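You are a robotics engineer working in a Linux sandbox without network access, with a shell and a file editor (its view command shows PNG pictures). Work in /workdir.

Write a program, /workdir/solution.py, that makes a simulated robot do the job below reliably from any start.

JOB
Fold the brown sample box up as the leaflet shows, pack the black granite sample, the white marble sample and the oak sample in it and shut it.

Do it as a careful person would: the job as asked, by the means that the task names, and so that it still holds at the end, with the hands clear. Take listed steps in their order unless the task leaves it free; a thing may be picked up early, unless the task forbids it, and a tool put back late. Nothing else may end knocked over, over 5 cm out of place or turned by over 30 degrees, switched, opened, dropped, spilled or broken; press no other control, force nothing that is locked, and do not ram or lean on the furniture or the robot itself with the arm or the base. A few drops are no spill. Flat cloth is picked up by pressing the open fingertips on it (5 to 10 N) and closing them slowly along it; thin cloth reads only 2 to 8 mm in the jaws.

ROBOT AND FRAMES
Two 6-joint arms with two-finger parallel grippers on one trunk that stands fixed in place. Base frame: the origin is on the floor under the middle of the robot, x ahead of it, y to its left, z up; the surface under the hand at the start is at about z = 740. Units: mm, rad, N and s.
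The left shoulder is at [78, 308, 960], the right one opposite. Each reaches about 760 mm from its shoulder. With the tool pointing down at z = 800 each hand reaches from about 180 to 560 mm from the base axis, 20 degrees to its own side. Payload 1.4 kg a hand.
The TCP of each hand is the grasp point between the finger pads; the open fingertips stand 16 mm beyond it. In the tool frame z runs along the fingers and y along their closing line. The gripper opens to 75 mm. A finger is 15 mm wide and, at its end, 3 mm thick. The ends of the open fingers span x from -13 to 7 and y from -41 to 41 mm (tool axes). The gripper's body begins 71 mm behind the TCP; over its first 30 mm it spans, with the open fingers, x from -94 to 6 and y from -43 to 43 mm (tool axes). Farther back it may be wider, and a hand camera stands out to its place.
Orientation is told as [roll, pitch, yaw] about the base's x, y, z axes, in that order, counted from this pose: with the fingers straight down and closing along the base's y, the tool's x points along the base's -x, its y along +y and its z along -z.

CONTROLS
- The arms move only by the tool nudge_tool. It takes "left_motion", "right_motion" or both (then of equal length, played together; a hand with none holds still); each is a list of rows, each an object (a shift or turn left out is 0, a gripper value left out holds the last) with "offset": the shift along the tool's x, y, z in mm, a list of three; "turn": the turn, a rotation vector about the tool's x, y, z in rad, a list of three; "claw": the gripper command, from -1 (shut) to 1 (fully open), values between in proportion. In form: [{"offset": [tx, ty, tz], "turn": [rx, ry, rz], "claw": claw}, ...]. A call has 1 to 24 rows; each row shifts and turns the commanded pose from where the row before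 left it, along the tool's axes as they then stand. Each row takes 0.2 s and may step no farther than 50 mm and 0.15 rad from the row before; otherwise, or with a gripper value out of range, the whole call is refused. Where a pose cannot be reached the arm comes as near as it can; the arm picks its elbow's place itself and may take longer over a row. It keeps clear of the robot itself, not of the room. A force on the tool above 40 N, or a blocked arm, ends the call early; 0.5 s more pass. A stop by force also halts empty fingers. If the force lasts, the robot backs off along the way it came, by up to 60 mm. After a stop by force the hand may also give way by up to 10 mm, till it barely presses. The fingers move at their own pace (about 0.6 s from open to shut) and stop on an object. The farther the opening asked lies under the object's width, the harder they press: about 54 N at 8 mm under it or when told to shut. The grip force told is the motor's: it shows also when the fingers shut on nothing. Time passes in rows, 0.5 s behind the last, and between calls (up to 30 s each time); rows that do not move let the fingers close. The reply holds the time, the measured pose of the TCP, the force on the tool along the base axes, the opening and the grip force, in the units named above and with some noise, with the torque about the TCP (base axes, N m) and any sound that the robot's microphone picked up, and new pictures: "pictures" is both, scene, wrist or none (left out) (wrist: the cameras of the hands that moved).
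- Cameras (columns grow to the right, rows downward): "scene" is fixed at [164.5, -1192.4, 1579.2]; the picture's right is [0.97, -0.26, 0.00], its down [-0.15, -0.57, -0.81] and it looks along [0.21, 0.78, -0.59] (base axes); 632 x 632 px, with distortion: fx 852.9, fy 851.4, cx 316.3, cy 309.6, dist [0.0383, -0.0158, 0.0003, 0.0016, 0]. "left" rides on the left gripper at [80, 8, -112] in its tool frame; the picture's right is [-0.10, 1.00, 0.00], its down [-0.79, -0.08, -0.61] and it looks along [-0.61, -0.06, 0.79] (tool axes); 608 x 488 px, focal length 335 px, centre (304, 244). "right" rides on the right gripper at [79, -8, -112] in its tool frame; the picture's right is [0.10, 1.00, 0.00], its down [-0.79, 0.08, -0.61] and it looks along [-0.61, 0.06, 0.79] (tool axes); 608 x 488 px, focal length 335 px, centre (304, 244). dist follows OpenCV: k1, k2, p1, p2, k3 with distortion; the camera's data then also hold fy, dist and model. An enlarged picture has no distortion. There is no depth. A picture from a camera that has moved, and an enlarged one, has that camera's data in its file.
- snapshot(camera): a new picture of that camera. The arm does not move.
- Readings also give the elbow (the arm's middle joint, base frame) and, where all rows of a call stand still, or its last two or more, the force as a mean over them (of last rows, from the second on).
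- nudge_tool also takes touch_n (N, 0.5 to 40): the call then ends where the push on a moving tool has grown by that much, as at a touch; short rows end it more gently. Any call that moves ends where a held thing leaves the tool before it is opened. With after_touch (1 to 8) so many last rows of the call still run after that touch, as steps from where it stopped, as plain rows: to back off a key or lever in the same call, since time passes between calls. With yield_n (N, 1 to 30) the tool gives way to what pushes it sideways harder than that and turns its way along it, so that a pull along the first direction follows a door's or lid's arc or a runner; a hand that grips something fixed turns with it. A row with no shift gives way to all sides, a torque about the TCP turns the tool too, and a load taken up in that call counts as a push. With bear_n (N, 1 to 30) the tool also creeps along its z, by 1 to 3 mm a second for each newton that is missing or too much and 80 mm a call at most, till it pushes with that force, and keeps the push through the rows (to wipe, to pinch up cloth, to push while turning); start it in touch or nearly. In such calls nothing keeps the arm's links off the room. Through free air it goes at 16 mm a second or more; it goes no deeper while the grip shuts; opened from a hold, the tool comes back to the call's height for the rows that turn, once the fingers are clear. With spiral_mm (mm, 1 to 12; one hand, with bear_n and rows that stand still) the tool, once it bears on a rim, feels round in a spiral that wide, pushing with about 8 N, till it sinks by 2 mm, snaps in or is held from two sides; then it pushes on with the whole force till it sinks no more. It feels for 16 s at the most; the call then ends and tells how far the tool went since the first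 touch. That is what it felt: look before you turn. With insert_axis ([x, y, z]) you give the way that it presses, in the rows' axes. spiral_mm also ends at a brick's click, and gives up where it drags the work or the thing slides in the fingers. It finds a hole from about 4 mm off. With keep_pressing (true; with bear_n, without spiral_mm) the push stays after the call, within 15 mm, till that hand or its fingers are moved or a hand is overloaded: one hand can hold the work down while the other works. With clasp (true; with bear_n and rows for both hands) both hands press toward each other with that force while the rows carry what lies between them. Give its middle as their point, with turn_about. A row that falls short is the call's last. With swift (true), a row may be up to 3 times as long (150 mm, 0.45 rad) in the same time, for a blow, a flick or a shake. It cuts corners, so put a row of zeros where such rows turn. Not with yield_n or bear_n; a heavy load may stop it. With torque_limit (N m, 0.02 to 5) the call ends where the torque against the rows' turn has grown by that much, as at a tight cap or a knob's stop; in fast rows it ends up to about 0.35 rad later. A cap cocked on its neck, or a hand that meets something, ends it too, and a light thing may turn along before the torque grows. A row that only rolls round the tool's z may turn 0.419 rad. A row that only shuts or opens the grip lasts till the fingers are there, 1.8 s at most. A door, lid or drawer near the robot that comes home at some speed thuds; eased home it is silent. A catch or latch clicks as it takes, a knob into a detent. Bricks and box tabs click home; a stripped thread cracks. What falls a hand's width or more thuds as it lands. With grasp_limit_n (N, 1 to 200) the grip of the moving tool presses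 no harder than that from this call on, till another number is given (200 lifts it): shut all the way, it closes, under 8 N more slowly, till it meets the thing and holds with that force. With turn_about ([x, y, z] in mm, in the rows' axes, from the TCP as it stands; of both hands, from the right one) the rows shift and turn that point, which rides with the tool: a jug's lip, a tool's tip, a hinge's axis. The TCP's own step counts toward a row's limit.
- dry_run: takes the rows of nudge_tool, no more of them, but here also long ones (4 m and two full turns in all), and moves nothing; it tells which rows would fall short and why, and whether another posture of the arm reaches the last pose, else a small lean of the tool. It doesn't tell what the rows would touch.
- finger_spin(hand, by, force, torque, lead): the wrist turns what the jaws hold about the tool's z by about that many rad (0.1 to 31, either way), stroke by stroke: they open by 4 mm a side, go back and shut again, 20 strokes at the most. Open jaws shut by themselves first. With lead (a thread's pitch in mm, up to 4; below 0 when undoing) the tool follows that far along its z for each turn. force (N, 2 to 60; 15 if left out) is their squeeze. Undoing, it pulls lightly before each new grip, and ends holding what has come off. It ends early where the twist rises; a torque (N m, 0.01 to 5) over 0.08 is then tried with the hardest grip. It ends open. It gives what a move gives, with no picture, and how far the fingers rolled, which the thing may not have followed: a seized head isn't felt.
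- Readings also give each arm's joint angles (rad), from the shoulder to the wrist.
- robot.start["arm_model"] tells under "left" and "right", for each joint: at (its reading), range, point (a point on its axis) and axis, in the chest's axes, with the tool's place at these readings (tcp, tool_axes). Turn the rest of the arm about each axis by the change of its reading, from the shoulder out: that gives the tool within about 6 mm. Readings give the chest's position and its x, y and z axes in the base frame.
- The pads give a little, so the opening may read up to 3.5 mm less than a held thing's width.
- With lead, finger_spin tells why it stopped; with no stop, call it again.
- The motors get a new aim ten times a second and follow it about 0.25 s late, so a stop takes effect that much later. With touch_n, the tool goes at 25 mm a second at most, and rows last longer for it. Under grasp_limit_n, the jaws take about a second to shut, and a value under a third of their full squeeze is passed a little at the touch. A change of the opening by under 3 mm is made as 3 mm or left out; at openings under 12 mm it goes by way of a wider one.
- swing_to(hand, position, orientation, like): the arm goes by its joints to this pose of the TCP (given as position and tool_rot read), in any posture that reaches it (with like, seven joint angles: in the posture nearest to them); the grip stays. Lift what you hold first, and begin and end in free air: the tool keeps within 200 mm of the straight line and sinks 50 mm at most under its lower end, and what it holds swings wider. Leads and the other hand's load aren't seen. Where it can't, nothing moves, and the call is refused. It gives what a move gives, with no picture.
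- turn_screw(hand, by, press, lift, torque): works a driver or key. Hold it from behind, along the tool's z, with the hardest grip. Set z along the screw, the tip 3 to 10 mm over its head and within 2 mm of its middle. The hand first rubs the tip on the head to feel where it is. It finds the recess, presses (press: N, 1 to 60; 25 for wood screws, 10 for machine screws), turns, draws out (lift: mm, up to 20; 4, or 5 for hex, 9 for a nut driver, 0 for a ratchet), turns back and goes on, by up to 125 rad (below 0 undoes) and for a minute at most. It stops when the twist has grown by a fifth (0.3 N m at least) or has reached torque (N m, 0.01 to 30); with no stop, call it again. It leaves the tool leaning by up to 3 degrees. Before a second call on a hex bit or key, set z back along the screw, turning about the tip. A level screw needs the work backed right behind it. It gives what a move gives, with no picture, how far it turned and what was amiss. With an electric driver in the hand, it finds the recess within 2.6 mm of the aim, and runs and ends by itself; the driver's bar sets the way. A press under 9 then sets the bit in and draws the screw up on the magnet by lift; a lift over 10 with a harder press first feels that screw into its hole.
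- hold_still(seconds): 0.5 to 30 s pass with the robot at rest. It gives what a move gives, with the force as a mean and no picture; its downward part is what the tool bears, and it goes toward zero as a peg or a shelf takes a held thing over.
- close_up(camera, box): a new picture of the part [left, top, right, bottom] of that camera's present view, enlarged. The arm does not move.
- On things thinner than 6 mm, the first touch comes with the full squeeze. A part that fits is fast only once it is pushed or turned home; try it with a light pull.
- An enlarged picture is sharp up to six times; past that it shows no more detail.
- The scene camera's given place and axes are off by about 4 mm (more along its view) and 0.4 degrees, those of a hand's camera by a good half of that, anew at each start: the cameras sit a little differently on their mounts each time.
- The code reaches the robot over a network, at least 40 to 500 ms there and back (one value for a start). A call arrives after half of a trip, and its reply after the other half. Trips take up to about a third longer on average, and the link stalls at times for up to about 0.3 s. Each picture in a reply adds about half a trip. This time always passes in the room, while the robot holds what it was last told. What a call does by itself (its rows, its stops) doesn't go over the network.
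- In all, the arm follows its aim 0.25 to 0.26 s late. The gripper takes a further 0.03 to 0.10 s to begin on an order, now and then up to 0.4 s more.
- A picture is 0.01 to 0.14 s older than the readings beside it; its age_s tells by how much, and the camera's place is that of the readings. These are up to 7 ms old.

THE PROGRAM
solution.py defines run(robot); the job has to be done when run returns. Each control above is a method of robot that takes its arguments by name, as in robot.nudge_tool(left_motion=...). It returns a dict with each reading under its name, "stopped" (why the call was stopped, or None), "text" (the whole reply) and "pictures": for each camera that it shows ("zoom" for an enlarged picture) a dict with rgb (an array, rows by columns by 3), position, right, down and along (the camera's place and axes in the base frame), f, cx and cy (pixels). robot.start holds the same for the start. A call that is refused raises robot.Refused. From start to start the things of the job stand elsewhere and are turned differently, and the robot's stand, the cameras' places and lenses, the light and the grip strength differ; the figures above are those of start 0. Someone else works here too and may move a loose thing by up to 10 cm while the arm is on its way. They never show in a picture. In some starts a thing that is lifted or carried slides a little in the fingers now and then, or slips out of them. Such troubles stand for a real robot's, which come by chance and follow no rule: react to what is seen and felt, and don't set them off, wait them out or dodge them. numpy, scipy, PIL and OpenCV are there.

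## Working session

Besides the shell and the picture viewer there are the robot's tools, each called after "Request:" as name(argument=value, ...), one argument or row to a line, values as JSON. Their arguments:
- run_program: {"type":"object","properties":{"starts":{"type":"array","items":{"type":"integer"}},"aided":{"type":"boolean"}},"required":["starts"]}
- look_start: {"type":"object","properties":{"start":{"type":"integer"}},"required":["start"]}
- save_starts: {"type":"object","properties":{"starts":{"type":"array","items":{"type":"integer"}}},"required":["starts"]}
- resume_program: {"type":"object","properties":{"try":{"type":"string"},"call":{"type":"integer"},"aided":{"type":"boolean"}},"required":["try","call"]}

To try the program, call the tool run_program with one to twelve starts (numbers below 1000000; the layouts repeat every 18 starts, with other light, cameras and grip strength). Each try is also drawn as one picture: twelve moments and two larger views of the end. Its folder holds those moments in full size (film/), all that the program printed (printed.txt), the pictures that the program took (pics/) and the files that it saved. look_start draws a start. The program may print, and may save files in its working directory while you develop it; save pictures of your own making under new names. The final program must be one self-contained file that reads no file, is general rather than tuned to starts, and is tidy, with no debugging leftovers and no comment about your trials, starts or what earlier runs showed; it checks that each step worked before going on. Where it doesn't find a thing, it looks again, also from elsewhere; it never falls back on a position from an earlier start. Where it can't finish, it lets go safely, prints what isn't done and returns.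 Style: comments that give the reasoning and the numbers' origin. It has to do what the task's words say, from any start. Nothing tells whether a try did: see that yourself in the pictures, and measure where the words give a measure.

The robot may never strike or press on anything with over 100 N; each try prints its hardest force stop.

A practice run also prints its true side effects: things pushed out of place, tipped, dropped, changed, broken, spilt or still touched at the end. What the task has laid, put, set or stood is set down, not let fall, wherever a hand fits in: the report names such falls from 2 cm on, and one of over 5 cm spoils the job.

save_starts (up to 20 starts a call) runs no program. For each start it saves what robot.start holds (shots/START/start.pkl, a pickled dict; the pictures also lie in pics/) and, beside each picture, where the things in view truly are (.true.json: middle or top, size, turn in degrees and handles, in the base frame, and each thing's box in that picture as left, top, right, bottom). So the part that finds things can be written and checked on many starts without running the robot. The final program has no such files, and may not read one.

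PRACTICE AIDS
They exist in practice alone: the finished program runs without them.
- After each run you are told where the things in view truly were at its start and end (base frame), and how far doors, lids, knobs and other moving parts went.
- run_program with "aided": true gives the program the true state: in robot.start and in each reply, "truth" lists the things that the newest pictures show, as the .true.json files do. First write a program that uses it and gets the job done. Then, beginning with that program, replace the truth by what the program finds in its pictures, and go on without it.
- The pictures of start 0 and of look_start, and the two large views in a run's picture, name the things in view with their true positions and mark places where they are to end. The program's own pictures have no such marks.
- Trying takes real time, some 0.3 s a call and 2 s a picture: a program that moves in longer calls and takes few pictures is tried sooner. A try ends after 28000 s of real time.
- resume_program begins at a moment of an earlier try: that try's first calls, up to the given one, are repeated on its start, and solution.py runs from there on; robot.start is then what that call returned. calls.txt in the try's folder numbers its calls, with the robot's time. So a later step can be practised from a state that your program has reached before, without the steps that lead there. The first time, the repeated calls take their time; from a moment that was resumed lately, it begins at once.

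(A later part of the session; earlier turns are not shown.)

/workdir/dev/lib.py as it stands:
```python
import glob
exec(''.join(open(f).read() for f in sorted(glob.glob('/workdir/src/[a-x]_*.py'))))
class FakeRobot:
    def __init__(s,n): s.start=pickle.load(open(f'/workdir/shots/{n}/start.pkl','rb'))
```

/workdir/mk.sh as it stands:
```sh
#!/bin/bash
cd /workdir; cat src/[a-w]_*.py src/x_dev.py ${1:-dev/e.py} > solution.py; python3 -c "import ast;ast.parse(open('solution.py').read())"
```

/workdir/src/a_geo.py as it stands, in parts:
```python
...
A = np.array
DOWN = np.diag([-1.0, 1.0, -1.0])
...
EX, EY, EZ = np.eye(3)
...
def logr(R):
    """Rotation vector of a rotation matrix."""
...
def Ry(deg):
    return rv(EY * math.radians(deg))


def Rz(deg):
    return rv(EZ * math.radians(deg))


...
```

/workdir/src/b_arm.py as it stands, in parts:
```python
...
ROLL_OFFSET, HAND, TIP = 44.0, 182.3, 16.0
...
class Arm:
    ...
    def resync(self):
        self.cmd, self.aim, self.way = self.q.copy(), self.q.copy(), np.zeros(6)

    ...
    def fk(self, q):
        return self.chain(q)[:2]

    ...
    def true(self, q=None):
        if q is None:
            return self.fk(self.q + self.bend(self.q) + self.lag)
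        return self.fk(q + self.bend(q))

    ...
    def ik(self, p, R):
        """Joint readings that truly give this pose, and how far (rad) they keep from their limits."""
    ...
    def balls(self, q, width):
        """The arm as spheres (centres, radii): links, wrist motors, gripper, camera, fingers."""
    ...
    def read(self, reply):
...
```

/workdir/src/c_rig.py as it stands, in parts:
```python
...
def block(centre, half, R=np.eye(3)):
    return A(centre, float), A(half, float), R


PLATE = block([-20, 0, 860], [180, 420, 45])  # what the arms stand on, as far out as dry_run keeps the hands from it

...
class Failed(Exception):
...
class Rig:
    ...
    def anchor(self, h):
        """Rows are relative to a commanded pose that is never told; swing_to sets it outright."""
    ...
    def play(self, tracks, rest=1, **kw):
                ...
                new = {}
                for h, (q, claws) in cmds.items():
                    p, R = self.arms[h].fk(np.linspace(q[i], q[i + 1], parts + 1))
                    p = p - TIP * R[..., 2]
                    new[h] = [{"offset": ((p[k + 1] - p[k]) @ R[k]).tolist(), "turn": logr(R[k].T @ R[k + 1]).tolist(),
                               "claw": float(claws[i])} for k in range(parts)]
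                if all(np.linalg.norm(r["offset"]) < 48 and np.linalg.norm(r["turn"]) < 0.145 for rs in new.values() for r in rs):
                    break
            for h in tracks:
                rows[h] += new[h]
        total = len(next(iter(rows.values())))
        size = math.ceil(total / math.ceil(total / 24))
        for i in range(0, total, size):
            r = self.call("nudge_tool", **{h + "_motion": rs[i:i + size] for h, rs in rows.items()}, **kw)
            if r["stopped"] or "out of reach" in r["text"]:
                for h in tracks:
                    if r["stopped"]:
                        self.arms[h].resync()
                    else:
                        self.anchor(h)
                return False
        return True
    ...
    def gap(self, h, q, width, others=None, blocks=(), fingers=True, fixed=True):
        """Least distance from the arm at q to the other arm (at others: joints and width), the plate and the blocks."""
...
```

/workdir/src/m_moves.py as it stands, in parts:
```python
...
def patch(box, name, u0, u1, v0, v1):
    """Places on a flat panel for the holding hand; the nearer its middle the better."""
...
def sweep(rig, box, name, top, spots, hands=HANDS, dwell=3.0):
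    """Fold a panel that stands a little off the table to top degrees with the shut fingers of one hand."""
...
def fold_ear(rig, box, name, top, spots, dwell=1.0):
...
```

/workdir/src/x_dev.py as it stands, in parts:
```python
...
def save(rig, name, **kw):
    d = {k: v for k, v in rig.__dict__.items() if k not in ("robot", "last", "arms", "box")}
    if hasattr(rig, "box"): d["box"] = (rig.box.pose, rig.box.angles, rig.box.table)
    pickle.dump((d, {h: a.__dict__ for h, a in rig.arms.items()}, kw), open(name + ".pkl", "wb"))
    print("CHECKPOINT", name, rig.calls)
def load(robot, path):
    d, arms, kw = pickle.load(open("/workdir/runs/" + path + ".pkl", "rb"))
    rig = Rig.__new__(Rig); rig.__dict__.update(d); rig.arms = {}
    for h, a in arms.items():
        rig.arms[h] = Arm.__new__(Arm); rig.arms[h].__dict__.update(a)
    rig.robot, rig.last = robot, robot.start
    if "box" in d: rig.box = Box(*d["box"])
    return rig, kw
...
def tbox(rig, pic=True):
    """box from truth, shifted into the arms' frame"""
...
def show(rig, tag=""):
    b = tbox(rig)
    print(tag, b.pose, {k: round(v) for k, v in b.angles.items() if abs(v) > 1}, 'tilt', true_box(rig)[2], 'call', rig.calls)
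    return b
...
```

View /workdir/start0/pics/000_scene.png

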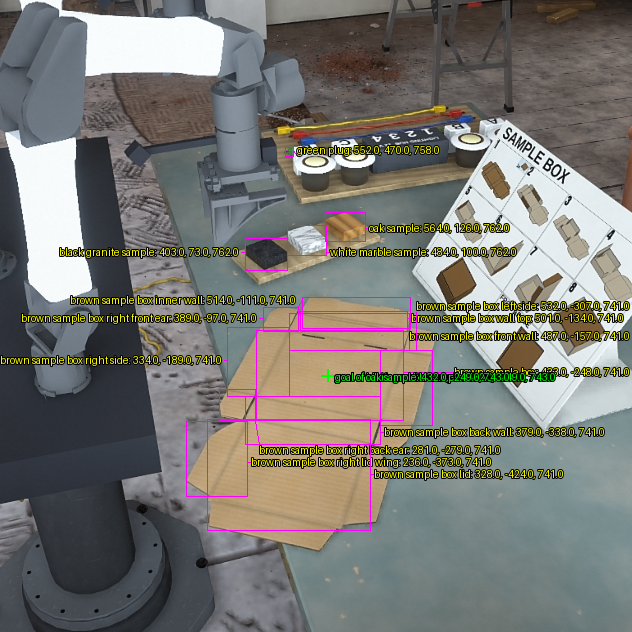

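```bash
cd /workdir && ls runs/024_start3 runs/024_start3/* | head -60; tail -30 runs/024_start3/printed.txt; cat shots/3/pics/*scene*.true.json | head -c 6000; ls shots/3 shots/3/pics
```

```text
runs/024_start3/a.pkl
runs/024_start3/calls.txt
runs/024_start3/film.png
runs/024_start3/printed.txt
runs/024_start3/solution.py

runs/024_start3:
a.pkl
calls.txt
film
film.png
pics
printed.txt
solution.py

runs/024_start3/film:
00_251s.png
01_251s.png
02_282s.png
03_282s.png
04_282s.png
05_299s.png
06_299s.png
07_318s.png
08_318s.png
09_318s.png
10_330s.png
11_330s.png

runs/024_start3/pics:
125_zoom.json
125_zoom.png
129_zoom.json
129_zoom.png
140_zoom.json
140_zoom.png
TEXT 112 ["right hand out of reach, approached as far as the arm can: row 4 (row 4: the arm would meet the robot's body; short by 9.0 mm and 0.0 rad)"]
 swept near side 14.3 [0.4 0.  0.4]
TEXT 115 ['right hand out of reach, approached as far as the arm can: row 2 (row 2: the arm would meet the other arm; short by 24.0 mm and 0.0 rad)']
Traceback (most recent call last):
  File "solution.py", line 955, in run
    sweep(rig,box,'near side',140,patch(box,'base',-55,55,-45,15))
    ~~~~~^^^^^^^^^^^^^^^^^^^^^^^^^^^^^^^^^^^^^^^^^^^^^^^^^^^^^^^^^
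  File "solution.py", line 779, in sweep
    rig.play({h: [(arm.ik(tip(b), R)[0], -1, None) for b in back]})
    ~~~~~~~~^^^^^^^^^^^^^^^^^^^^^^^^^^^^^^^^^^^^^^^^^^^^^^^^^^^^^^^
  File "solution.py", line 308, in play
    self.anchor(h)
    ~~~~~~~~~~~^^^
  File "solution.py", line 272, in anchor
    self.call("swing_to", hand=h, position=(p - TIP * R[:, 2]).tolist(), orientation=to_rpy(R).tolist(),
    ~~~~~~~~~^^^^^^^^^^^^^^^^^^^^^^^^^^^^^^^^^^^^^^^^^^^^^^^^^^^^^^^^^^^^^^^^^^^^^^^^^^^^^^^^^^^^^^^^^^^
  File "solution.py", line 257, in call
    r = getattr(self.robot, name)(**kw)
Refused: it found no way there; nothing moved
{"time_s": 0.0, "things": [{"name": "brown sample box", "centre": [347.0, 3.0, 741.0], "size": [183.0, 163.0, 3.0], "yaw": 169.0, "tilt": 0, "foot_top_z": [740.0, 743.0], "box": [321, 279, 495, 394]}, {"name": "black granite sample", "centre": [553.0, 326.0, 762.0], "size": [60.0, 50.0, 20.0], "yaw": 106.0, "tilt": 0, "foot_top_z": [752.0, 772.0], "box": [142, 451, 196, 506]}, {"name": "brown sample box inside", "top": [347.0, 1.0, 743.0], "size": [156.0, 126.0], "yaw": 169.0}, {"name": "white marble sample", "centre": [470.0, 307.0, 762.0], "size": [60.0, 50.0, 20.0], "yaw": 99.0, "tilt": 0, "foot_top_z": [752.0, 772.0], "box": [216, 454, 271, 513]}, {"name": "oak sample", "centre": [388.0, 287.0, 762.0], "size": [60.0, 50.0, 20.0], "yaw": 105.0, "tilt": 0, "foot_top_z": [752.0, 772.0], "box": [296, 460, 342, 491]}, {"name": "brown sample box right side", "centre": [234.0, 25.0, 741.0], "moves": "turns", "axis": [0.19, 0.98, 0.0], "pivot": [258.0, 20.0, 741.0], "now": 0.0, "shut_open": [90.0, 0.0], "box": [467, 323, 513, 371]}, {"name": "brown sample box right back ear", "centre": [215.0, -78.0, 741.0], "handles": [[215.0, -98.0, 741.0]], "moves": "turns",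 "axis": [-0.98, 0.19, 0.0], "pivot": [219.0, -52.0, 741.0], "now": 0.0, "shut_open": [90.0, 0.0], "box": [496, 300, 532, 329]}, {"name": "brown sample box right front ear", "centre": [255.0, 130.0, 741.0], "handles": [[263.0, 152.0, 741.0]], "moves": "turns", "axis": [0.98, -0.19, 0.0], "pivot": [249.0, 102.0, 741.0], "now": -0.0, "shut_open": [90.0, 0.0]}, {"name": "brown sample box back wall", "centre": [327.0, -100.0, 741.0], "moves": "turns", "axis": [-0.98, 0.19, 0.0], "pivot": [332.0, -77.0, 741.0], "now": -0.0, "shut_open": [90.0, 0.0], "box": [375, 261, 506, 321]}, {"name": "brown sample box front wall", "centre": [367.0, 107.0, 741.0], "moves": "turns", "axis": [0.98, -0.19, 0.0], "pivot": [363.0, 83.0, 741.0], "now": -0.0, "shut_open": [90.0, 0.0], "box": [303, 351, 436, 414]}, {"name": "green plug", "centre": [398.0, 624.0, 758.0], "size": [13.0, 13.0, 48.0], "yaw": -172.0, "tilt": 90, "foot_top_z": [752.0, 765.0]}, {"name": "brown sample box wall top", "centre": [372.0, 133.0, 741.0], "moves": "turns", "axis": [0.98, -0.19, 0.0], "pivot": [372.0, 129.0, 741.0], "now": -0.0, "shut_open": [90.0, 0.0], "box": [304, 375, 405, 416]}, {"name": "brown sample box inner wall", "centre": [377.0, 159.0, 741.0], "handles": [[380.0, 174.0, 741.0]], "moves": "turns", "axis": [0.98, -0.19, 0.0], "pivot": [373.0, 136.0, 741.0], "now": 0.0, "shut_open": [90.0, 0.0], "box": [289, 378, 399, 437]}, {"name": "blue plug", "centre": [434.0, 665.0, 758.0], "size": [13.0, 13.0, 48.0], "yaw": -180.0, "tilt": 90, "foot_top_z": [752.0, 765.0]}, {"name": "brown sample box left side", "centre": [460.0, -19.0, 741.0], "moves": "turns", "axis": [-0.19, -0.98, 0.0], "pivot": [437.0, -14.0, 741.0], "now": 0.0, "shut_open": [90.0, 0.0], "box": [292, 271, 373, 350]}, {"name": "brown sample box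 right lid wing", "centre": [205.0, -182.0, 741.0], "handles": [[190.0, -190.0, 741.0]], "moves": "turns", "axis": [0.19, 0.98, 0.0], "pivot": [223.0, -182.0, 741.0], "now": 0.0, "shut_open": [90.0, 0.0], "box": [505, 242, 558, 299]}]}shots/3:
pics
start.pkl

shots/3/pics:
000_left.json
000_left.png
000_left.true.json
000_right.json
000_right.png
000_right.true.json
000_scene.json
000_scene.png
000_scene.true.json
```

```bash
cd /workdir && ls pics | head; ls runs/002_start1/pics runs/003_start13/pics | head -60; cat dev/g1.py dev/g2.py; sed -n 1,200p runs/017_start12/solution.py | tail -5; tail -60 runs/017_start12/solution.py
```

```text
runs/002_start1/pics:
000_left.json
000_left.png
000_right.json
000_right.png
000_scene.json
000_scene.png
001_zoom.json
001_zoom.png
002_zoom.json
002_zoom.png
003_zoom.json
003_zoom.png
004_zoom.json
004_zoom.png

runs/003_start13/pics:
000_left.json
000_left.png
000_right.json
000_right.png
000_scene.json
000_scene.png
012_right.json
012_right.png
015_right.json
015_right.png
017_right.json
017_right.png
020_right.json
020_right.png
022_right.json
022_right.png
025_right.json
025_right.png
027_right.json
027_right.png
030_right.json
030_right.png
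033_right.json
033_right.png
035_right.json
035_right.png
038_right.json
038_right.png
040_right.json
040_right.png
exec(open('dev/lib.py').read())
import re,collections
data,Ld,Rd=pickle.load(open('runs/017_start12/guard.pkl','rb'))
rig=Rig(FakeRobot(12)); L,Rr=rig.arms['left'],rig.arms['right']
cnt=collections.Counter(); pairs=[]; body=[]
for lw,rw,t in data:
    f={}
    for line in t.split('\n'):
        m=re.match(r'(\w+) hand would fall short: row ([\d, ]+) \(row (\d+): ([^;]+); short by ([\d.]+) mm',line)
        if m: f[m[1]]=(int(m[3]),m[4],float(m[5]))
    cnt[tuple((h,v[1]) for h,v in f.items())]+=1
    for h,v in f.items():
        if 'body' in v[1]: body.append((h,(lw if h=='left' else rw)[v[0]-1],(lw if h=='left' else rw)[v[0]]))
    if not f: pairs.append((lw[-1],rw[-1],None))
    elif 'right' in f and 'other' in f['right'][1] and f['right'][0]>7 and ('left' not in f or f['left'][0]>=f['right'][0]):
        k=f['right'][0]; pairs.append((lw[k],rw[k-1],rw[k],f['right'][2]))
for k,v in cnt.most_common(): print(v,k)
print(len(pairs),len(body))
names=['up']*6+['fore']*7+['w0','w1','w2']+['g']*3+['rail']*9+['cam']*4+['fin']*14
out=collections.defaultdict(list)
for p in pairs:
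    if p[2] is None: continue
    ql,a,b,s=p
    d=np.linalg.norm(Rr.fk(a)[0]-Rr.fk(b)[0])
    q=b+(a-b)*min(1,s/d)*0.75
    A_,ra=L.balls(ql,0);B_,rb=Rr.balls(q,0)
    D=np.linalg.norm(A_[:,None]-B_[None],axis=2)-ra[:,None]-rb[None]
    i,j=np.unravel_index(D.argmin(),D.shape)
    out[tuple(sorted((names[i],names[j])))].append(D.min())
for k,v in sorted(out.items(),key=lambda kv:-len(kv[1])): print(k,len(v),np.percentile(v,[0,25,50,75,100]))
print(collections.Counter(p[3] for p in pairs if p[2] is not None))
pickle.dump((pairs,body),open('dev/guard_pairs.pkl','wb'))
for h,a,b in body[:12]: print(h,np.degrees(b))
exec(open('dev/lib.py').read())
pairs,body=pickle.load(open('dev/guard_pairs.pkl','rb'))
rig=Rig(FakeRobot(12)); L,Rr=rig.arms['left'],rig.arms['right']
names=['up']*6+['fore']*7+['w0','w1','w2']+['g']*3+['rail']*9+['cam']*4+['fin']*14
# body
for h,a,b in body[:40]:
    arm=rig.arms[h]
    C,r=arm.balls((a+b)/2,0); C2,_=arm.balls(b,0)
    lo,hi=A([-200,-400,850]),A([150,400,895])
    d=lambda C:(np.linalg.norm(np.maximum(0,np.maximum(lo-C,C-hi)),axis=1)-r)[6:]
    Ca,_=arm.balls(a,0)
    i=d(C2).argmin()+6
    print(h,names[i],C2[i],round(d(Ca).min()),round(d(C2).min()),end=' | ')
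print(open('runs/016_start12/calls.txt').read()[-1500:])
        # The pose is told more finely than the joint angles: refine them by it.
        p, R, J = self.jac(q)
        w = A([1, 1, 1, 500, 500, 500.0]) / 0.25
        e = np.r_[A(reply[self.name + "_position"]) - p, logr(from_rpy(reply[self.name + "_tool_rot"]) @ R.T)]
        J = J * w[:, None]
        v = unit(p - arm.chain(q)[2][3])
        cost = 3 * max(0, 25 - g) + math.degrees(math.acos(-v[2])) + 0.1 * abs(c)
        if best is None or cost < best[0]: best = (cost, p, R, q, g, (a, b, c))
    print("hold", h, round(best[0]), round(best[4]), A(best[5]))
    return best[1:4]
def best_hold2(rig, h, points, others, w_other, w=50, n=300, seed=0):
    arm = rig.arms[h]; sg = 1 if h == "left" else -1
    rng = np.random.default_rng(seed); best = None
    for _ in range(n):
        p = points[rng.integers(len(points))]
        az = math.degrees(math.atan2(p[1] - 300 * sg, p[0] - 60))
        a, c = rng.uniform(-35, 35), rng.uniform(-110, 110)
        R = Rz(az + c) @ Ry(a) @ DOWN
        q, e = arm.ik(p - TIP * R[:, 2], R, arm.q0, margin=0.12)
        if e > 0.3: continue
        g = min(rig.gap(q, o, w, w_other) if h == "left" else rig.gap(o, q, w_other, w) for o in others)
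        cost = 3 * max(0, 15 - g) + abs(a) + 0.05 * abs(c)
        if best is None or cost < best[0]: best = (cost, p, R, q, g, (a, c))
    print("hold", h, round(best[0]), round(best[4]), A(best[5]))
    return best[1:4]
def low(R):
    """height of the tip centre over the lowest tip corner"""
    return 6.4 * abs(R[2, 0]) + 3 * abs(R[2, 1])
import re
def run(robot):
    rig,_=load(robot,'015_start12/cal')
    L,Rr=rig.arms['left'],rig.arms['right']
    for a in (L,Rr): a.cal=a.cal*0
    rng=np.random.default_rng(1)
    rig.play({'left':[(L.aim,-1,None)]*4,'right':[(Rr.aim,-1,None)]*4})
    def sample(arm,sg,c):
        while True:
            p=c+rng.normal(0,1,3)*[70,50,25]+[0,sg*50,0]; p[2]=max(p[2],745)
            az=math.degrees(math.atan2(p[1]-300*sg,p[0]-60))
            R=Rz(az)@Ry(rng.uniform(-45,10))@Rx(rng.uniform(-35,35))@Rz(rng.uniform(-110,110))@DOWN
            q,e=arm.ik(p-TIP*R[:,2],R,arm.q0,margin=.1)
            if e<.3: return q
    def row(arm,qa,qb):
        a,b=arm.fk(qa),arm.fk(qb)
        return {'offset':(a[1].T@(b[0]-a[0])).tolist(),'turn':logr(a[1].T@b[1]).tolist()}
    data=[]
    for it in range(450):
        while True:
            c=A([rng.uniform(280,430),rng.uniform(-130,80),rng.uniform(745,800)])
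            ql,qr=sample(L,1,c),sample(Rr,-1,c)
            g=rig.gap(ql,qr)
            if -25<g<35: break
        n=6
        lw=[L.cmd+(ql-L.cmd)*k/n for k in range(n+1)]
        back=qr.copy(); back[0]-=0.5
        rw=[Rr.cmd+(back-Rr.cmd)*k/n for k in range(n+1)]
        for k in range(1,13):
            q=qr.copy(); q[0]+=-0.5+0.3+k*0.03; rw.append(q); lw.append(ql)
        try:
            r=robot.dry_run(left_motion=[row(L,a,b) for a,b in zip(lw,lw[1:])],right_motion=[row(Rr,a,b) for a,b in zip(rw,rw[1:])])
        except robot.Refused as e:
            print(e); continue
        data.append((lw,rw,r['text']))
        if it<3: print(r['text'][:600])
    pickle.dump((data,L.__dict__,Rr.__dict__),open('guard.pkl','wb'))
```

View /workdir/runs/024_start3/film.png

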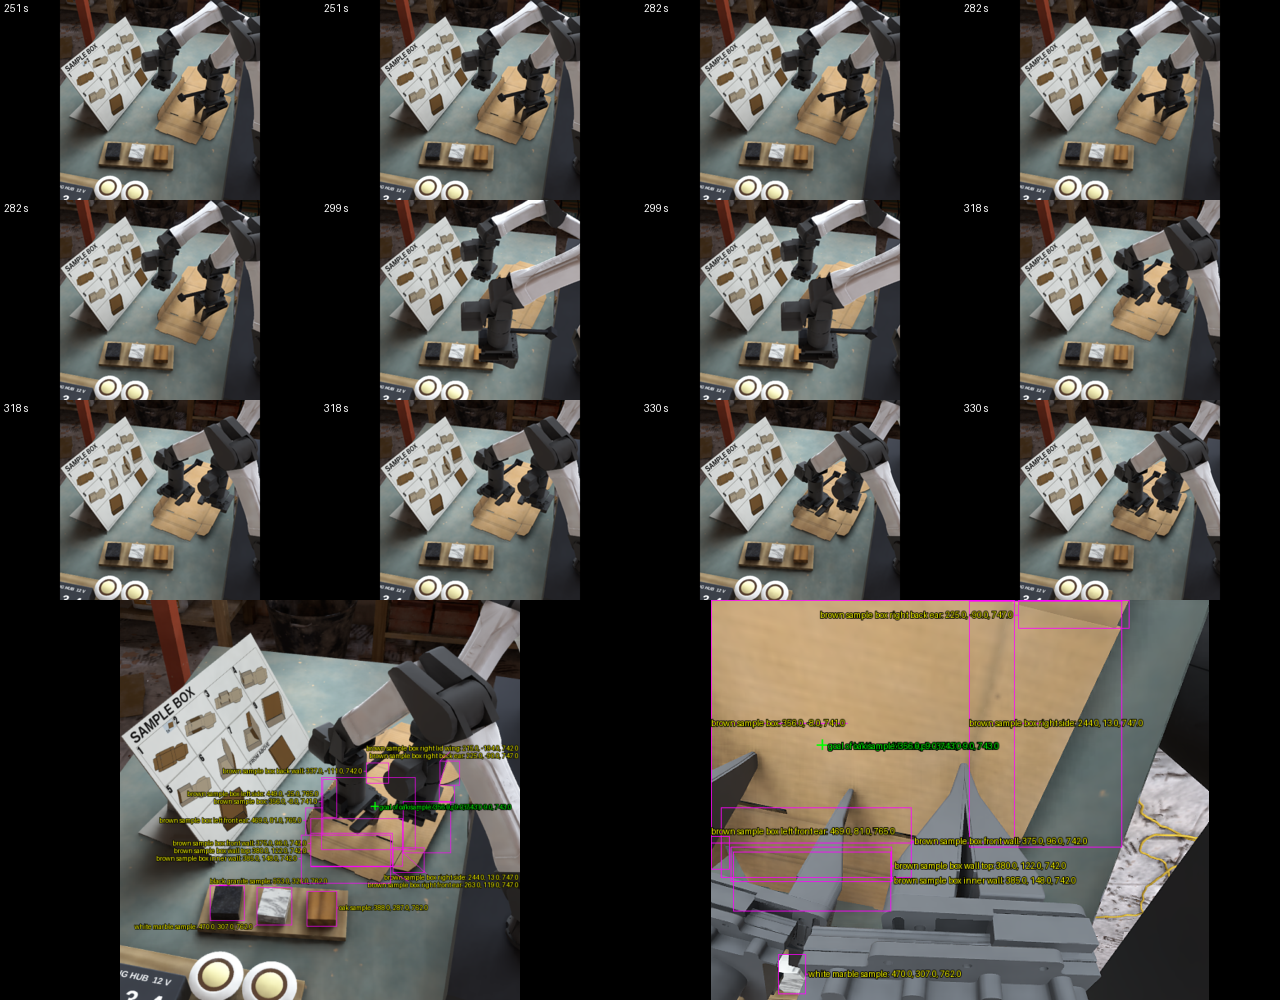

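```bash
cd /workdir && cat > dev/e.py <<'EOF'
def run(robot):
    rig,_=load(robot,'018_start3/cal')
    for a in rig.arms.values(): a.cal=a.cal*0
    rng=np.random.default_rng(1)
    def row(arm,qa,qb):
        a,b=arm.fk(qa),arm.fk(qb)
        return {'offset':(a[1].T@((b[0]-TIP*b[1][:,2])-(a[0]-TIP*a[1][:,2]))).tolist(),'turn':logr(a[1].T@b[1]).tolist()}
    data=[]
    for it in range(500):
        h='right' if it%4 else 'left'; arm=rig.arms[h]
        while True:
            p=A([rng.uniform(300,360),-arm.side*rng.uniform(-330,60),rng.choice([745,760,790,rng.uniform(790,900)])])
            way=rng.uniform(0,360)
            R=Rz(way)@Ry(rng.uniform(0,40))@Rz(rng.uniform(0,360))@DOWN
            ps=p-np.arange(18)[:,None]*12*EX
            q,room=arm.ik(ps,R[None]+0*ps[:,:,None])
            if room[:8].min()>0.05 and rig.gap(h,q[0],0,())>50: break
        q=q[:np.argmax(np.r_[room,-1]<0.02)]
        w=list(np.linspace(arm.cmd,q[0],7))+list(q[1:])
        try:
            r=robot.dry_run(**{h+'_motion':[row(arm,a,b) for a,b in zip(w,w[1:])]})
        except robot.Refused as e:
            print(e); continue
        data.append((h,w,r['text']))
        if it<3: print(r['text'][:400])
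    pickle.dump(data,open('guard.pkl','wb'))
    print({h:a.width for h,a in rig.arms.items()})
EOF
./mk.sh
```

```text
(no output)
```

Request:
resume_program(
  try="018_start3",
  call=26,
  aided=true,
)

```text
start 3: the program ran to its end; ended at 88 s after 500 calls; force stops 0; side effects: none; picture: runs/025_start3/film.png
truly, at the start (base frame, mm): brown sample box middle [347.0, 3.0, 741.0], turned 169.0 degrees; black granite sample middle [553.0, 326.0, 762.0], turned 106.0 degrees; brown sample box inside top [347.0, 1.0, 743.0], turned 169.0 degrees; white marble sample middle [470.0, 307.0, 762.0], turned 99.0 degrees; oak sample middle [388.0, 287.0, 762.0], turned 105.0 degrees; brown sample box right side middle [234.0, 25.0, 741.0], turned to 0.0 degrees (shut 90.0, open 0.0); brown sample box right back ear middle [215.0, -78.0, 741.0], turned to 0.0 degrees (shut 90.0, open 0.0); brown sample box right front ear middle [255.0, 130.0, 741.0], turned to -0.0 degrees (shut 90.0, open 0.0); brown sample box back wall middle [327.0, -100.0, 741.0], turned to -0.0 degrees (shut 90.0, open 0.0); brown sample box front wall middle [367.0, 107.0, 741.0], turned to -0.0 degrees (shut 90.0, open 0.0); green plug middle [398.0, 624.0, 758.0], turned -172.0 degrees; brown sample box wall top middle [372.0, 133.0, 741.0], turned to -0.0 degrees (shut 90.0, open 0.0); brown sample box inner wall middle [377.0, 159.0, 741.0], turned to 0.0 degrees (shut 90.0, open 0.0); blue plug middle [434.0, 665.0, 758.0], turned -180.0 degrees; brown sample box left side middle [460.0, -19.0, 741.0], turned to 0.0 degrees (shut 90.0, open 0.0); brown sample box right lid wing middle [205.0, -182.0, 741.0], turned to 0.0 degrees (shut 90.0, open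 0.0)
truly, at the end (base frame, mm): brown sample box middle [347.0, 3.0, 741.0], turned 169.0 degrees; black granite sample middle [553.0, 326.0, 762.0], turned 106.0 degrees; white marble sample middle [470.0, 307.0, 762.0], turned 99.0 degrees; oak sample middle [388.0, 287.0, 762.0], turned 105.0 degrees; brown sample box lid flap middle [290.0, -292.0, 741.0], turned to 0.0 degrees (shut 90.0, open 0.0); brown sample box lid middle [308.0, -198.0, 741.0], turned to 0.0 degrees (shut 90.0, open 0.0); sample board middle [470.0, 307.0, 746.0], turned 103.0 degrees; brown sample box left lid wing middle [411.0, -221.0, 741.0], turned to 0.0 degrees (shut 90.0, open 0.0); brown sample box inner wall middle [377.0, 159.0, 741.0], turned to 0.0 degrees (shut 90.0, open 0.0); brown sample box right front ear middle [255.0, 130.0, 741.0], turned to -0.0 degrees (shut 90.0, open 0.0); brown sample box front wall middle [367.0, 107.0, 741.0], turned to -0.0 degrees (shut 90.0, open 0.0); brown sample box right back ear middle [215.0, -78.0, 741.0], turned to 0.0 degrees (shut 90.0, open 0.0); brown sample box left back ear middle [440.0, -121.0, 741.0], turned to 0.0 degrees (shut 90.0, open 0.0); brown sample box right side middle [234.0, 25.0, 741.0], turned to 0.0 degrees (shut 90.0, open 0.0); downlight board middle [612.0, 610.0, 773.0], turned -174.0 degrees; green lead middle [589.0, 643.0, 755.0]
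truly, parts that move: brown sample box right side turns from 90 (shut) to 0 (open) degrees: 0 at the start, 0 to 0 on the way, 0 at the end; brown sample box right back ear turns from 90 (shut) to 0 (open) degrees: 0 at the start, 0 to 0 on the way, 0 at the end; brown sample box right front ear turns from 90 (shut) to 0 (open) degrees: -0 at the start, -0 to -0 on the way, -0 at the end; brown sample box back wall turns from 90 (shut) to 0 (open) degrees: -0 at the start, -0 to -0 on the way, -0 at the end; brown sample box front wall turns from 90 (shut) to 0 (open) degrees: -0 at the start, -0 to -0 on the way, -0 at the end; brown sample box wall top turns from 90 (shut) to 0 (open) degrees: -0 at the start, -0 to -0 on the way, -0 at the end; brown sample box inner wall turns from 90 (shut) to 0 (open) degrees: 0 at the start, 0 to 0 on the way, 0 at the end; brown sample box left side turns from 90 (shut) to 0 (open) degrees: 0 at the start, 0 to 0 on the way, 0 at the end
left hand would fall short: row 16, 17, 18, 19 (row 16: the arm would meet the robot's body; short by 8.0 mm and 0.0 rad; no clear posture reaches the last pose from here)
right hand would fall short: row 18, 19, 20, 21, 22, 23 (row 18: the arm would meet the robot's body; short by 14.0 mm and 0.0 rad; no clear posture reaches the last pose from here)
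right hand would fall short: row 20, 21, 22, 23 (row 20: the arm would meet the robot's body; short by 12.0 mm and 0.0 rad; no clear posture reaches the last pose from here)
{'left': 75.1, 'right': 75.1}
```

```bash
cd /workdir && cat > dev/g3.py <<'EOF'
exec(open('dev/lib.py').read())
import re,collections
data=pickle.load(open('runs/025_start3/guard.pkl','rb'))
rig=Rig(FakeRobot(3))
names=['up']*6+['fore']*7+['w0','w1','w2']+['g0','g1','g2']+['rail%d'%i for i in range(9)]+['cam%d'%i for i in range(4)]+['fin%d'%i for i in range(7)]*2
B=[];F=[];cnt=collections.Counter()
for h,w,t in data:
    m=re.search(r'\(row (\d+): ([^;]+); short by ([\d.]+) mm',t)
    cnt[m[2] if m else None]+=1
    if not m: F.append((h,w[-1])); continue
    k=int(m[1])
    if 'body' in m[2] and k>6:
        B.append((h,w[k]+(w[k-1]-w[k])*0.5,float(m[3])))
print(cnt,len(B),len(F),collections.Counter(round(b[2]) for b in B))
CB=A([rig.arms[h].balls(q,75)[0]*[1,-rig.arms[h].side,1] for h,q,s in B]); r=rig.arms['left'].balls(B[0][1],75)[1]
CF=A([rig.arms[h].balls(q,75)[0]*[1,-rig.arms[h].side,1] for h,q in F])
def gap(C,x):
    lo=A([-300,-x[1],x[2]]);hi=A([x[0],x[1],x[3]])
    d=np.maximum(0,np.maximum(lo-C,C-hi))
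    return np.linalg.norm(d,axis=-1)-r
for x0 in ([160,420,815,905],[180,420,700,905]):
    res=least_squares(lambda x:gap(CB,x)[:,6:].min(1),x0,loss='soft_l1',f_scale=5)
    g=gap(CB,res.x)[:,6:]; print(res.x,np.percentile(g.min(1),[0,5,25,50,75,95,100]),np.percentile(gap(CF,res.x)[:,6:].min(1),[0,5,25,50]))
    out=collections.defaultdict(list)
    for gi in g: out[names[6+gi.argmin()]].append(gi.min())
    for k,v in sorted(out.items()): print(' ',k,len(v),np.percentile(v,[0,25,50,75,100]))
pickle.dump((B,F),open('dev/body.pkl','wb'))
EOF
python3 dev/g3.py
```

```text
Counter({"the arm would meet the robot's body": 470, None: 30}) 470 30 Counter({12: 75, 6: 58, 9: 48, 5: 45, 3: 43, 8: 42, 11: 42, 13: 34, 14: 27, 10: 22, 7: 17, 4: 14, 15: 2, 16: 1})
[ 167.6 1145.6  786.8  858.2] [-13.5  -8.   -3.4  -0.2   2.9   8.7  78. ] [-2.3  2.4  7.3 18.2]
  cam1 2 [-3.7 -1.8  0.1  2.   3.9]
  cam3 57 [-13.5  -7.2  -4.5  -0.4  11.1]
  fin0 52 [-4.  -3.1  0.   4.6 43.3]
  fin1 50 [-8.  -6.8 -3.2  0.  78. ]
  fin2 32 [-10.7  -6.2  -1.5   1.    4.4]
  fin3 155 [-7.4 -2.3  0.8  3.6 43.2]
  fin4 15 [-9.  -4.2 -0.4  1.4  2.6]
  fin5 8 [0.1 1.5 2.2 3.8 6.6]
  fin6 81 [-5.8 -1.2  2.   4.3  9.4]
  rail0 6 [-9.  -0.9  0.2  1.8  3.4]
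  rail6 7 [-11.7  -6.9  -1.7   0.2   0.5]
  rail7 1 [-4.1 -4.1 -4.1 -4.1 -4.1]
  rail8 3 [-0.1  1.9  3.8  7.4 11. ]
  w1 1 [-6. -6. -6. -6. -6.]
[167.5 400.3 700.  858.4] [-13.6  -8.1  -4.1  -0.5   2.6   8.8  78. ] [-2.2  0.9  7.2 18. ]
  cam3 58 [-13.6  -7.3  -4.3  -0.1  10.9]
  fin0 65 [-4.  -3.   0.2  2.6 43.2]
  fin1 69 [-8.  -8.  -6.7 -4.3 78. ]
  fin2 17 [-10.6  -9.2  -5.9  -0.6   2.4]
  fin3 139 [-7.3 -1.9  1.1  3.9 43.3]
  fin4 15 [-8.9 -4.1 -0.3  1.4  2.6]
  fin5 8 [0.  1.5 2.2 3.5 6.7]
  fin6 82 [-10.   -1.1   1.9   4.2   9.6]
  rail0 5 [-8.9 -0.7  1.2  2.2  3.6]
  rail6 7 [-11.6  -6.7  -1.6   0.3   0.6]
  rail7 1 [-4. -4. -4. -4. -4.]
  rail8 3 [ 0.   2.   3.9  7.5 11.1]
  w1 1 [-6. -6. -6. -6. -6.]
```

```bash
cd /workdir && cat >> dev/g3.py <<'EOF'
x=[168,420,787,858]
g=gap(CB,x)[:,6:]
for i in np.where(g.min(1)>9)[0]:
    j=g[i].argmin()+6
    h,q,s=B[i]; p,R=rig.arms[h].fk(q)
    print(h,names[j],round(g[i].min()),CB[i,j],'tip',p,'z',R[:,2]*10,np.degrees(q),s)
EOF
python3 dev/g3.py | tail -24
```

```text
  rail8 3 [ 0.   2.   3.9  7.5 11.1]
  w1 1 [-6. -6. -6. -6. -6.]
right fin0 25 [ 196.8 -212.6  797.2] tip [ 198.1 -179.8  817.6] z [-0.7  6.1 -7.9] [  2.6   3.3 150.1  29.6  52.    2.7] 12.0
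right fin0 28 [ 197.  -255.7  870.6] tip [ 165.5 -276.1  879.9] z [-1.  -4.5 -8.9] [ 54.9  -7.9 141.9  71.6 100.3 -67.1] 8.0
right fin0 43 [ 195.9 -273.   896.2] tip [ 158.3 -281.7  898.5] z [-2.8  5.3 -8. ] [-36.2   1.6 137.   75.4  74.6  35.2] 10.0
right fin0 11 [ 161.2 -283.4  873. ] tip [ 196.2 -267.   873.1] z [ 0.7  1.  -9.9] [ -9.7 -27.8 147.2  57.4  83.9  55.5] 5.0
right fin3 12 [ 192.9 -279.9  856.2] tip [ 194.5 -324.8  791.5] z [  0.1   0.2 -10. ] [ -6.7  -5.2 152.8  32.2  89.1 -15.8] 5.0
left fin0 33 [ 141.6 -184.4  894.5] tip [176.4 201.3 896.3] z [ 1.8 -0.3 -9.8] [ 52.3 -25.  139.2  57.8  97.1 -12.1] 5.0
left fin1 19 [ 195.2 -344.7  829.2] tip [205.7 311.  805.1] z [ 0.1  2.3 -9.7] [  4.5  -5.6 149.4  36.9 103.   25.6] 12.0
right fin0 22 [ 120.5 -164.1  883.6] tip [ 128.9 -201.4  889.5] z [ 4.9 -1.3 -8.6] [ 82.7 -28.3 144.1  68.8 120.2  70.5] 8.0
left fin1 44 [ 220.1 -239.   846.7] tip [221.2 277.9 828.8] z [ -0.1  -0.5 -10. ] [  5.3  -4.9 141.9  43.4  87.3  -2.2] 12.0
right fin0 22 [ 167.7 -307.8  883.6] tip [ 204.2 -294.9  882.2] z [ 0.3  1.1 -9.9] [ 12.1 -33.8 146.3  64.4  84.2 -96.8] 8.0
right fin0 21 [ 186.6 -224.4  875.1] tip [ 201.3 -260.2  873. ] z [ -0.6  -0.8 -10. ] [ 20.2  -9.3 135.4  58.5  93.   -2.4] 7.0
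right fin6 9 [187.1 104.  831. ] tip [274.4  46.6 767.2] z [ 1.6  0.2 -9.9] [ 66.4  42.6  93.7  38.6  98.2 -47. ] 3.0
right cam3 11 [ 122.4 -276.9  887.3] tip [ 209.8 -312.6  761.3] z [ 0.4 -1.2 -9.9] [ -1.3   2.7 155.1  19.6  97.   17.5] 3.0
right fin0 31 [ 134.5 -221.9  892.7] tip [ 165.4 -244.7  888.1] z [  0.3   0.7 -10. ] [ 31.8 -27.8 142.2  62.2  87.6 -21.3] 3.0
right fin0 17 [ 143.2 -323.4  879.4] tip [ 175.5 -311.1  861.9] z [-3.1 -1.9 -9.3] [ 22.7 -10.3 142.9  68.4  93.4 -88.7] 5.0
right fin3 10 [ 191.4 -266.9  838. ] tip [ 229.4 -211.6  796.6] z [ 2.9  2.7 -9.2] [  4.4 -15.4 163.9  13.1  75.4  43.3] 3.0
left rail8 11 [ 191.6 -317.7  857.9] tip [253.9 278.4 791.6] z [ 4.  -3.  -8.7] [-28.3  -5.3 164.7   7.1  63.1  46.6] 6.0
left fin3 43 [ 223.8 -314.6  856.1] tip [247.9 246.3 825.1] z [ 2.3 -4.7 -8.5] [-14.8  -5.4 150.8  27.7  59.2  10. ] 6.0
right fin0 31 [ 130.8 -278.2  893.4] tip [ 164.4 -262.7  882.2] z [-1.6 -1.1 -9.8] [ 40.3 -21.7 142.2  70.4  88.9 -75. ] 12.0
right fin0 22 [ 193.8 -322.7  812. ] tip [ 198.6 -285.1  804.4] z [-1.5 -0.7 -9.9] [  6.    3.6 143.2  42.1  93.4  14.6] 11.0
right fin3 9 [190.2  50.9 845.2] tip [243.7  18.4 797.5] z [ 2.5 -1.5 -9.6] [ 68.   41.6  88.9  52.4 106.9   2.2] 5.0
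left fin1 78 [ 247.  -321.9  891.3] tip [257.6 280.4 890.9] z [ 3.5 -2.9 -8.9] [-15.3 -23.  142.3  44.5  68.3   4.7] 12.0
```

```bash
cd /workdir && python3 - <<'EOF'
s=open('src/c_rig.py').read()
s=s.replace("PLATE = block([-20, 0, 860], [180, 420, 45])","PLATE = block([-20, 0, 822], [194, 420, 42])")
s=s.replace("""                for h in tracks:
                    if r["stopped"]:
                        self.arms[h].resync()
                    else:
                        self.anchor(h)
                return False""","""                for h in tracks:
                    self.arms[h].resync()
                raise Failed("the move was cut short")""")
open('src/c_rig.py','w').write(s)
EOF
cat > dev/e.py <<'EOF'
def run(robot):
    rig,kw=load(robot,'024_start3/a')
    box=show(rig)
    sweep(rig,box,'near side',140,patch(box,'base',-55,55,-45,15))
    box=show(rig)
    save(rig,'b')
    for name in ('far front ear','near front ear','far back ear','near back ear'):
        fold_ear(rig,box,name,150,patch(box,'base',*((-70,0) if 'front' in name else (0,70)),-45,45))
        box=tbox(rig)
    show(rig)
    save(rig,'c')
EOF
./mk.sh
```

```text
(no output)
```

Request:
resume_program(
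  try="024_start3",
  call=106,
  aided=true,
)

```text
start 3: the program crashed; ended at 320 s after 4 calls; force stops 0; side effects: none; picture: runs/026_start3/film.png
truly, at the start (base frame, mm): brown sample box middle [347.0, 3.0, 741.0], turned 169.0 degrees; black granite sample middle [553.0, 326.0, 762.0], turned 106.0 degrees; brown sample box inside top [347.0, 1.0, 743.0], turned 169.0 degrees; white marble sample middle [470.0, 307.0, 762.0], turned 99.0 degrees; oak sample middle [388.0, 287.0, 762.0], turned 105.0 degrees; brown sample box right side middle [234.0, 25.0, 741.0], turned to 0.0 degrees (shut 90.0, open 0.0); brown sample box right back ear middle [215.0, -78.0, 741.0], turned to 0.0 degrees (shut 90.0, open 0.0); brown sample box right front ear middle [255.0, 130.0, 741.0], turned to -0.0 degrees (shut 90.0, open 0.0); brown sample box back wall middle [327.0, -100.0, 741.0], turned to -0.0 degrees (shut 90.0, open 0.0); brown sample box front wall middle [367.0, 107.0, 741.0], turned to -0.0 degrees (shut 90.0, open 0.0); green plug middle [398.0, 624.0, 758.0], turned -172.0 degrees; brown sample box wall top middle [372.0, 133.0, 741.0], turned to -0.0 degrees (shut 90.0, open 0.0); brown sample box inner wall middle [377.0, 159.0, 741.0], turned to 0.0 degrees (shut 90.0, open 0.0); blue plug middle [434.0, 665.0, 758.0], turned -180.0 degrees; brown sample box left side middle [460.0, -19.0, 741.0], turned to 0.0 degrees (shut 90.0, open 0.0); brown sample box right lid wing middle [205.0, -182.0, 741.0], turned to 0.0 degrees (shut 90.0, open 0.0)
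truly, at the end (base frame, mm): brown sample box middle [356.0, -8.0, 742.0], turned 170.0 degrees; black granite sample middle [553.0, 326.0, 762.0], turned 106.0 degrees; brown sample box inside top [356.0, -9.0, 743.0], turned 170.0 degrees; white marble sample middle [470.0, 307.0, 762.0], turned 99.0 degrees; oak sample middle [388.0, 287.0, 762.0], turned 105.0 degrees; brown sample box right side middle [243.0, 13.0, 747.0], turned to 14.3 degrees (shut 90.0, open 0.0); brown sample box front wall middle [375.0, 96.0, 742.0], turned to 0.0 degrees (shut 90.0, open 0.0); brown sample box left side middle [449.0, -25.0, 765.0], turned to 82.0 degrees (shut 90.0, open 0.0); brown sample box right back ear middle [225.0, -90.0, 747.0], turned to 0.0 degrees (shut 90.0, open 0.0); brown sample box left front ear middle [469.0, 81.0, 765.0], turned to -0.6 degrees (shut 90.0, open 0.0); brown sample box wall top middle [380.0, 122.0, 742.0], turned to -0.0 degrees (shut 90.0, open 0.0); brown sample box inner wall middle [385.0, 148.0, 742.0], turned to -0.0 degrees (shut 90.0, open 0.0); brown sample box right front ear middle [263.0, 119.0, 747.0], turned to 0.0 degrees (shut 90.0, open 0.0); brown sample box back wall middle [337.0, -111.0, 742.0], turned to 0.0 degrees (shut 90.0, open 0.0); brown sample box left back ear middle [431.0, -128.0, 765.0], turned to -0.7 degrees (shut 90.0, open 0.0); brown sample box right lid wing middle [215.0, -194.0, 742.0], turned to 0.0 degrees (shut 90.0, open 0.0)
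truly, parts that move: brown sample box right side turns from 90 (shut) to 0 (open) degrees: 0 at the start, 0 to 40.6 on the way, 14.3 at the end; brown sample box right back ear turns from 90 (shut) to 0 (open) degrees: 0 at the start, 0 to 0 on the way, 0 at the end; brown sample box right front ear turns from 90 (shut) to 0 (open) degrees: -0 at the start, -0 to -0 on the way, 0 at the end; brown sample box back wall turns from 90 (shut) to 0 (open) degrees: -0 at the start, -0 to -0 on the way, 0 at the end; brown sample box front wall turns from 90 (shut) to 0 (open) degrees: -0 at the start, -0 to -0 on the way, 0 at the end; brown sample box wall top turns from 90 (shut) to 0 (open) degrees: -0 at the start, -0 to -0 on the way, -0 at the end; brown sample box inner wall turns from 90 (shut) to 0 (open) degrees: 0 at the start, 0 to 0 on the way, -0 at the end; brown sample box left side turns from 90 (shut) to 0 (open) degrees: 0 at the start, 0 to 82.2 on the way, 82 at the end
 [363.5  -7.   -9.7] {'far side': 82, 'near side': 14} tilt 0 call 107
stance right 45 [ 6.6  3.6 12.7]
TEXT 110 ["right hand out of reach, approached as far as the arm can: row 2 (row 2: the arm would meet the robot's body; short by 22.0 mm and 0.07 rad)"]
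Traceback (most recent call last):
  File "solution.py", line 940, in run
    sweep(rig,box,'near side',140,patch(box,'base',-55,55,-45,15))
    ~~~~~^^^^^^^^^^^^^^^^^^^^^^^^^^^^^^^^^^^^^^^^^^^^^^^^^^^^^^^^^
  File "solution.py", line 769, in sweep
    reach(rig, {other(h): (ph + 60 * EZ, Rh, claw_of(60)), h: (first + 55 * EZ, R, -1)}, box.blocks())
    ~~~~~^^^^^^^^^^^^^^^^^^^^^^^^^^^^^^^^^^^^^^^^^^^^^^^^^^^^^^^^^^^^^^^^^^^^^^^^^^^^^^^^^^^^^^^^^^^^^
  File "solution.py", line 691, in reach
    rig.travel(h, qs[h], goals[h][2], blocks, rest=0)
    ~~~~~~~~~~^^^^^^^^^^^^^^^^^^^^^^^^^^^^^^^^^^^^^^^
  File "solution.py", line 377, in travel
    return self.play({h: track}, rest=rest)
           ~~~~~~~~~^^^^^^^^^^^^^^^^^^^^^^^
  File "solution.py", line 306, in play
    raise Failed("the move was cut short")
<run_path>.Failed: the move was cut short
```

```bash
cd /workdir && cat > dev/t1.py <<'EOF'
import json,glob,collections
for s in range(18):
    T={}
    for f in glob.glob(f'shots/{s}/pics/*.true.json'):
        for t in json.load(open(f))['things']: T[t['name']]=t
    print(s,[(k,v['centre'],v.get('size'),v.get('yaw'),v.get('tilt')) for k,v in T.items() if 'leaf' in k or 'board' in k or k=='brown sample box'], [k for k in T if 'sample' not in k and 'leaf' not in k])
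EOF
python3 dev/t1.py; grep -ho '"name": "box leaflet[^}]*}' -r runs/*/pics/*.json | sort | uniq | head; grep -l leaflet -r runs/*/pics/*.json shots | head
```

```text
0 [('brown sample box', [433.0, -248.0, 741.0], [183.0, 163.0, 3.0], 149.0, 0)] ['green plug']
1 [('brown sample box', [380.0, -167.0, 741.0], [183.0, 163.0, 3.0], -148.0, 0)] ['green plug', 'blue plug']
2 [('brown sample box', [307.0, -81.0, 741.0], [183.0, 163.0, 3.0], -176.0, 0)] []
3 [('brown sample box', [347.0, 3.0, 741.0], [183.0, 163.0, 3.0], 169.0, 0)] ['green plug', 'blue plug']
4 [('brown sample box', [430.0, -36.0, 741.0], [183.0, 163.0, 3.0], 163.0, 0), ('sample board', [541.0, 266.0, 746.0], [100.0, 260.0, 12.0], -112.0, 0)] []
5 [('brown sample box', [288.0, -103.0, 741.0], [183.0, 163.0, 3.0], 143.0, 0), ('sample board', [490.0, 143.0, 746.0], [100.0, 260.0, 12.0], -68.0, 0)] []
6 [('brown sample box', [440.0, -180.0, 741.0], [183.0, 163.0, 3.0], 147.0, 0)] []
7 [('brown sample box', [280.0, -180.0, 741.0], [183.0, 163.0, 3.0], 137.0, 0)] ['green plug', 'blue plug']
8 [('brown sample box', [303.0, -208.0, 741.0], [183.0, 163.0, 3.0], 146.0, 0), ('sample board', [352.0, 86.0, 746.0], [100.0, 260.0, 12.0], -89.0, 0)] []
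9 [('brown sample box', [299.0, -128.0, 741.0], [183.0, 163.0, 3.0], 169.0, 0), ('sample board', [395.0, 136.0, 746.0], [100.0, 260.0, 12.0], -103.0, 0)] []
10 [('brown sample box', [383.0, -154.0, 741.0], [183.0, 163.0, 3.0], 176.0, 0), ('sample board', [371.0, 142.0, 746.0], [100.0, 260.0, 12.0], 118.0, 0)] []
11 [('brown sample box', [393.0, -106.0, 741.0], [183.0, 163.0, 3.0], 155.0, 0)] ['green plug', 'blue plug']
12 [('brown sample box', [350.0, -50.0, 741.0], [183.0, 163.0, 3.0], 139.0, 0)] []
13 [('brown sample box', [374.0, -187.0, 741.0], [183.0, 163.0, 3.0], -164.0, 0), ('sample board', [346.0, 197.0, 746.0], [100.0, 260.0, 12.0], -50.0, 0)] []
14 [('brown sample box', [505.0, -66.0, 741.0], [183.0, 163.0, 3.0], 168.0, 0)] []
15 [('brown sample box', [371.0, -75.0, 741.0], [183.0, 163.0, 3.0], 152.0, 0), ('sample board', [426.0, 188.0, 746.0], [100.0, 260.0, 12.0], -118.0, 0)] []
16 [('brown sample box', [401.0, -45.0, 741.0], [183.0, 163.0, 3.0], -164.0, 0), ('sample board', [464.0, 290.0, 746.0], [100.0, 260.0, 12.0], -103.0, 0)] []
17 [('brown sample box', [481.0, -121.0, 741.0], [183.0, 163.0, 3.0], -172.0, 0)] ['green plug']
```

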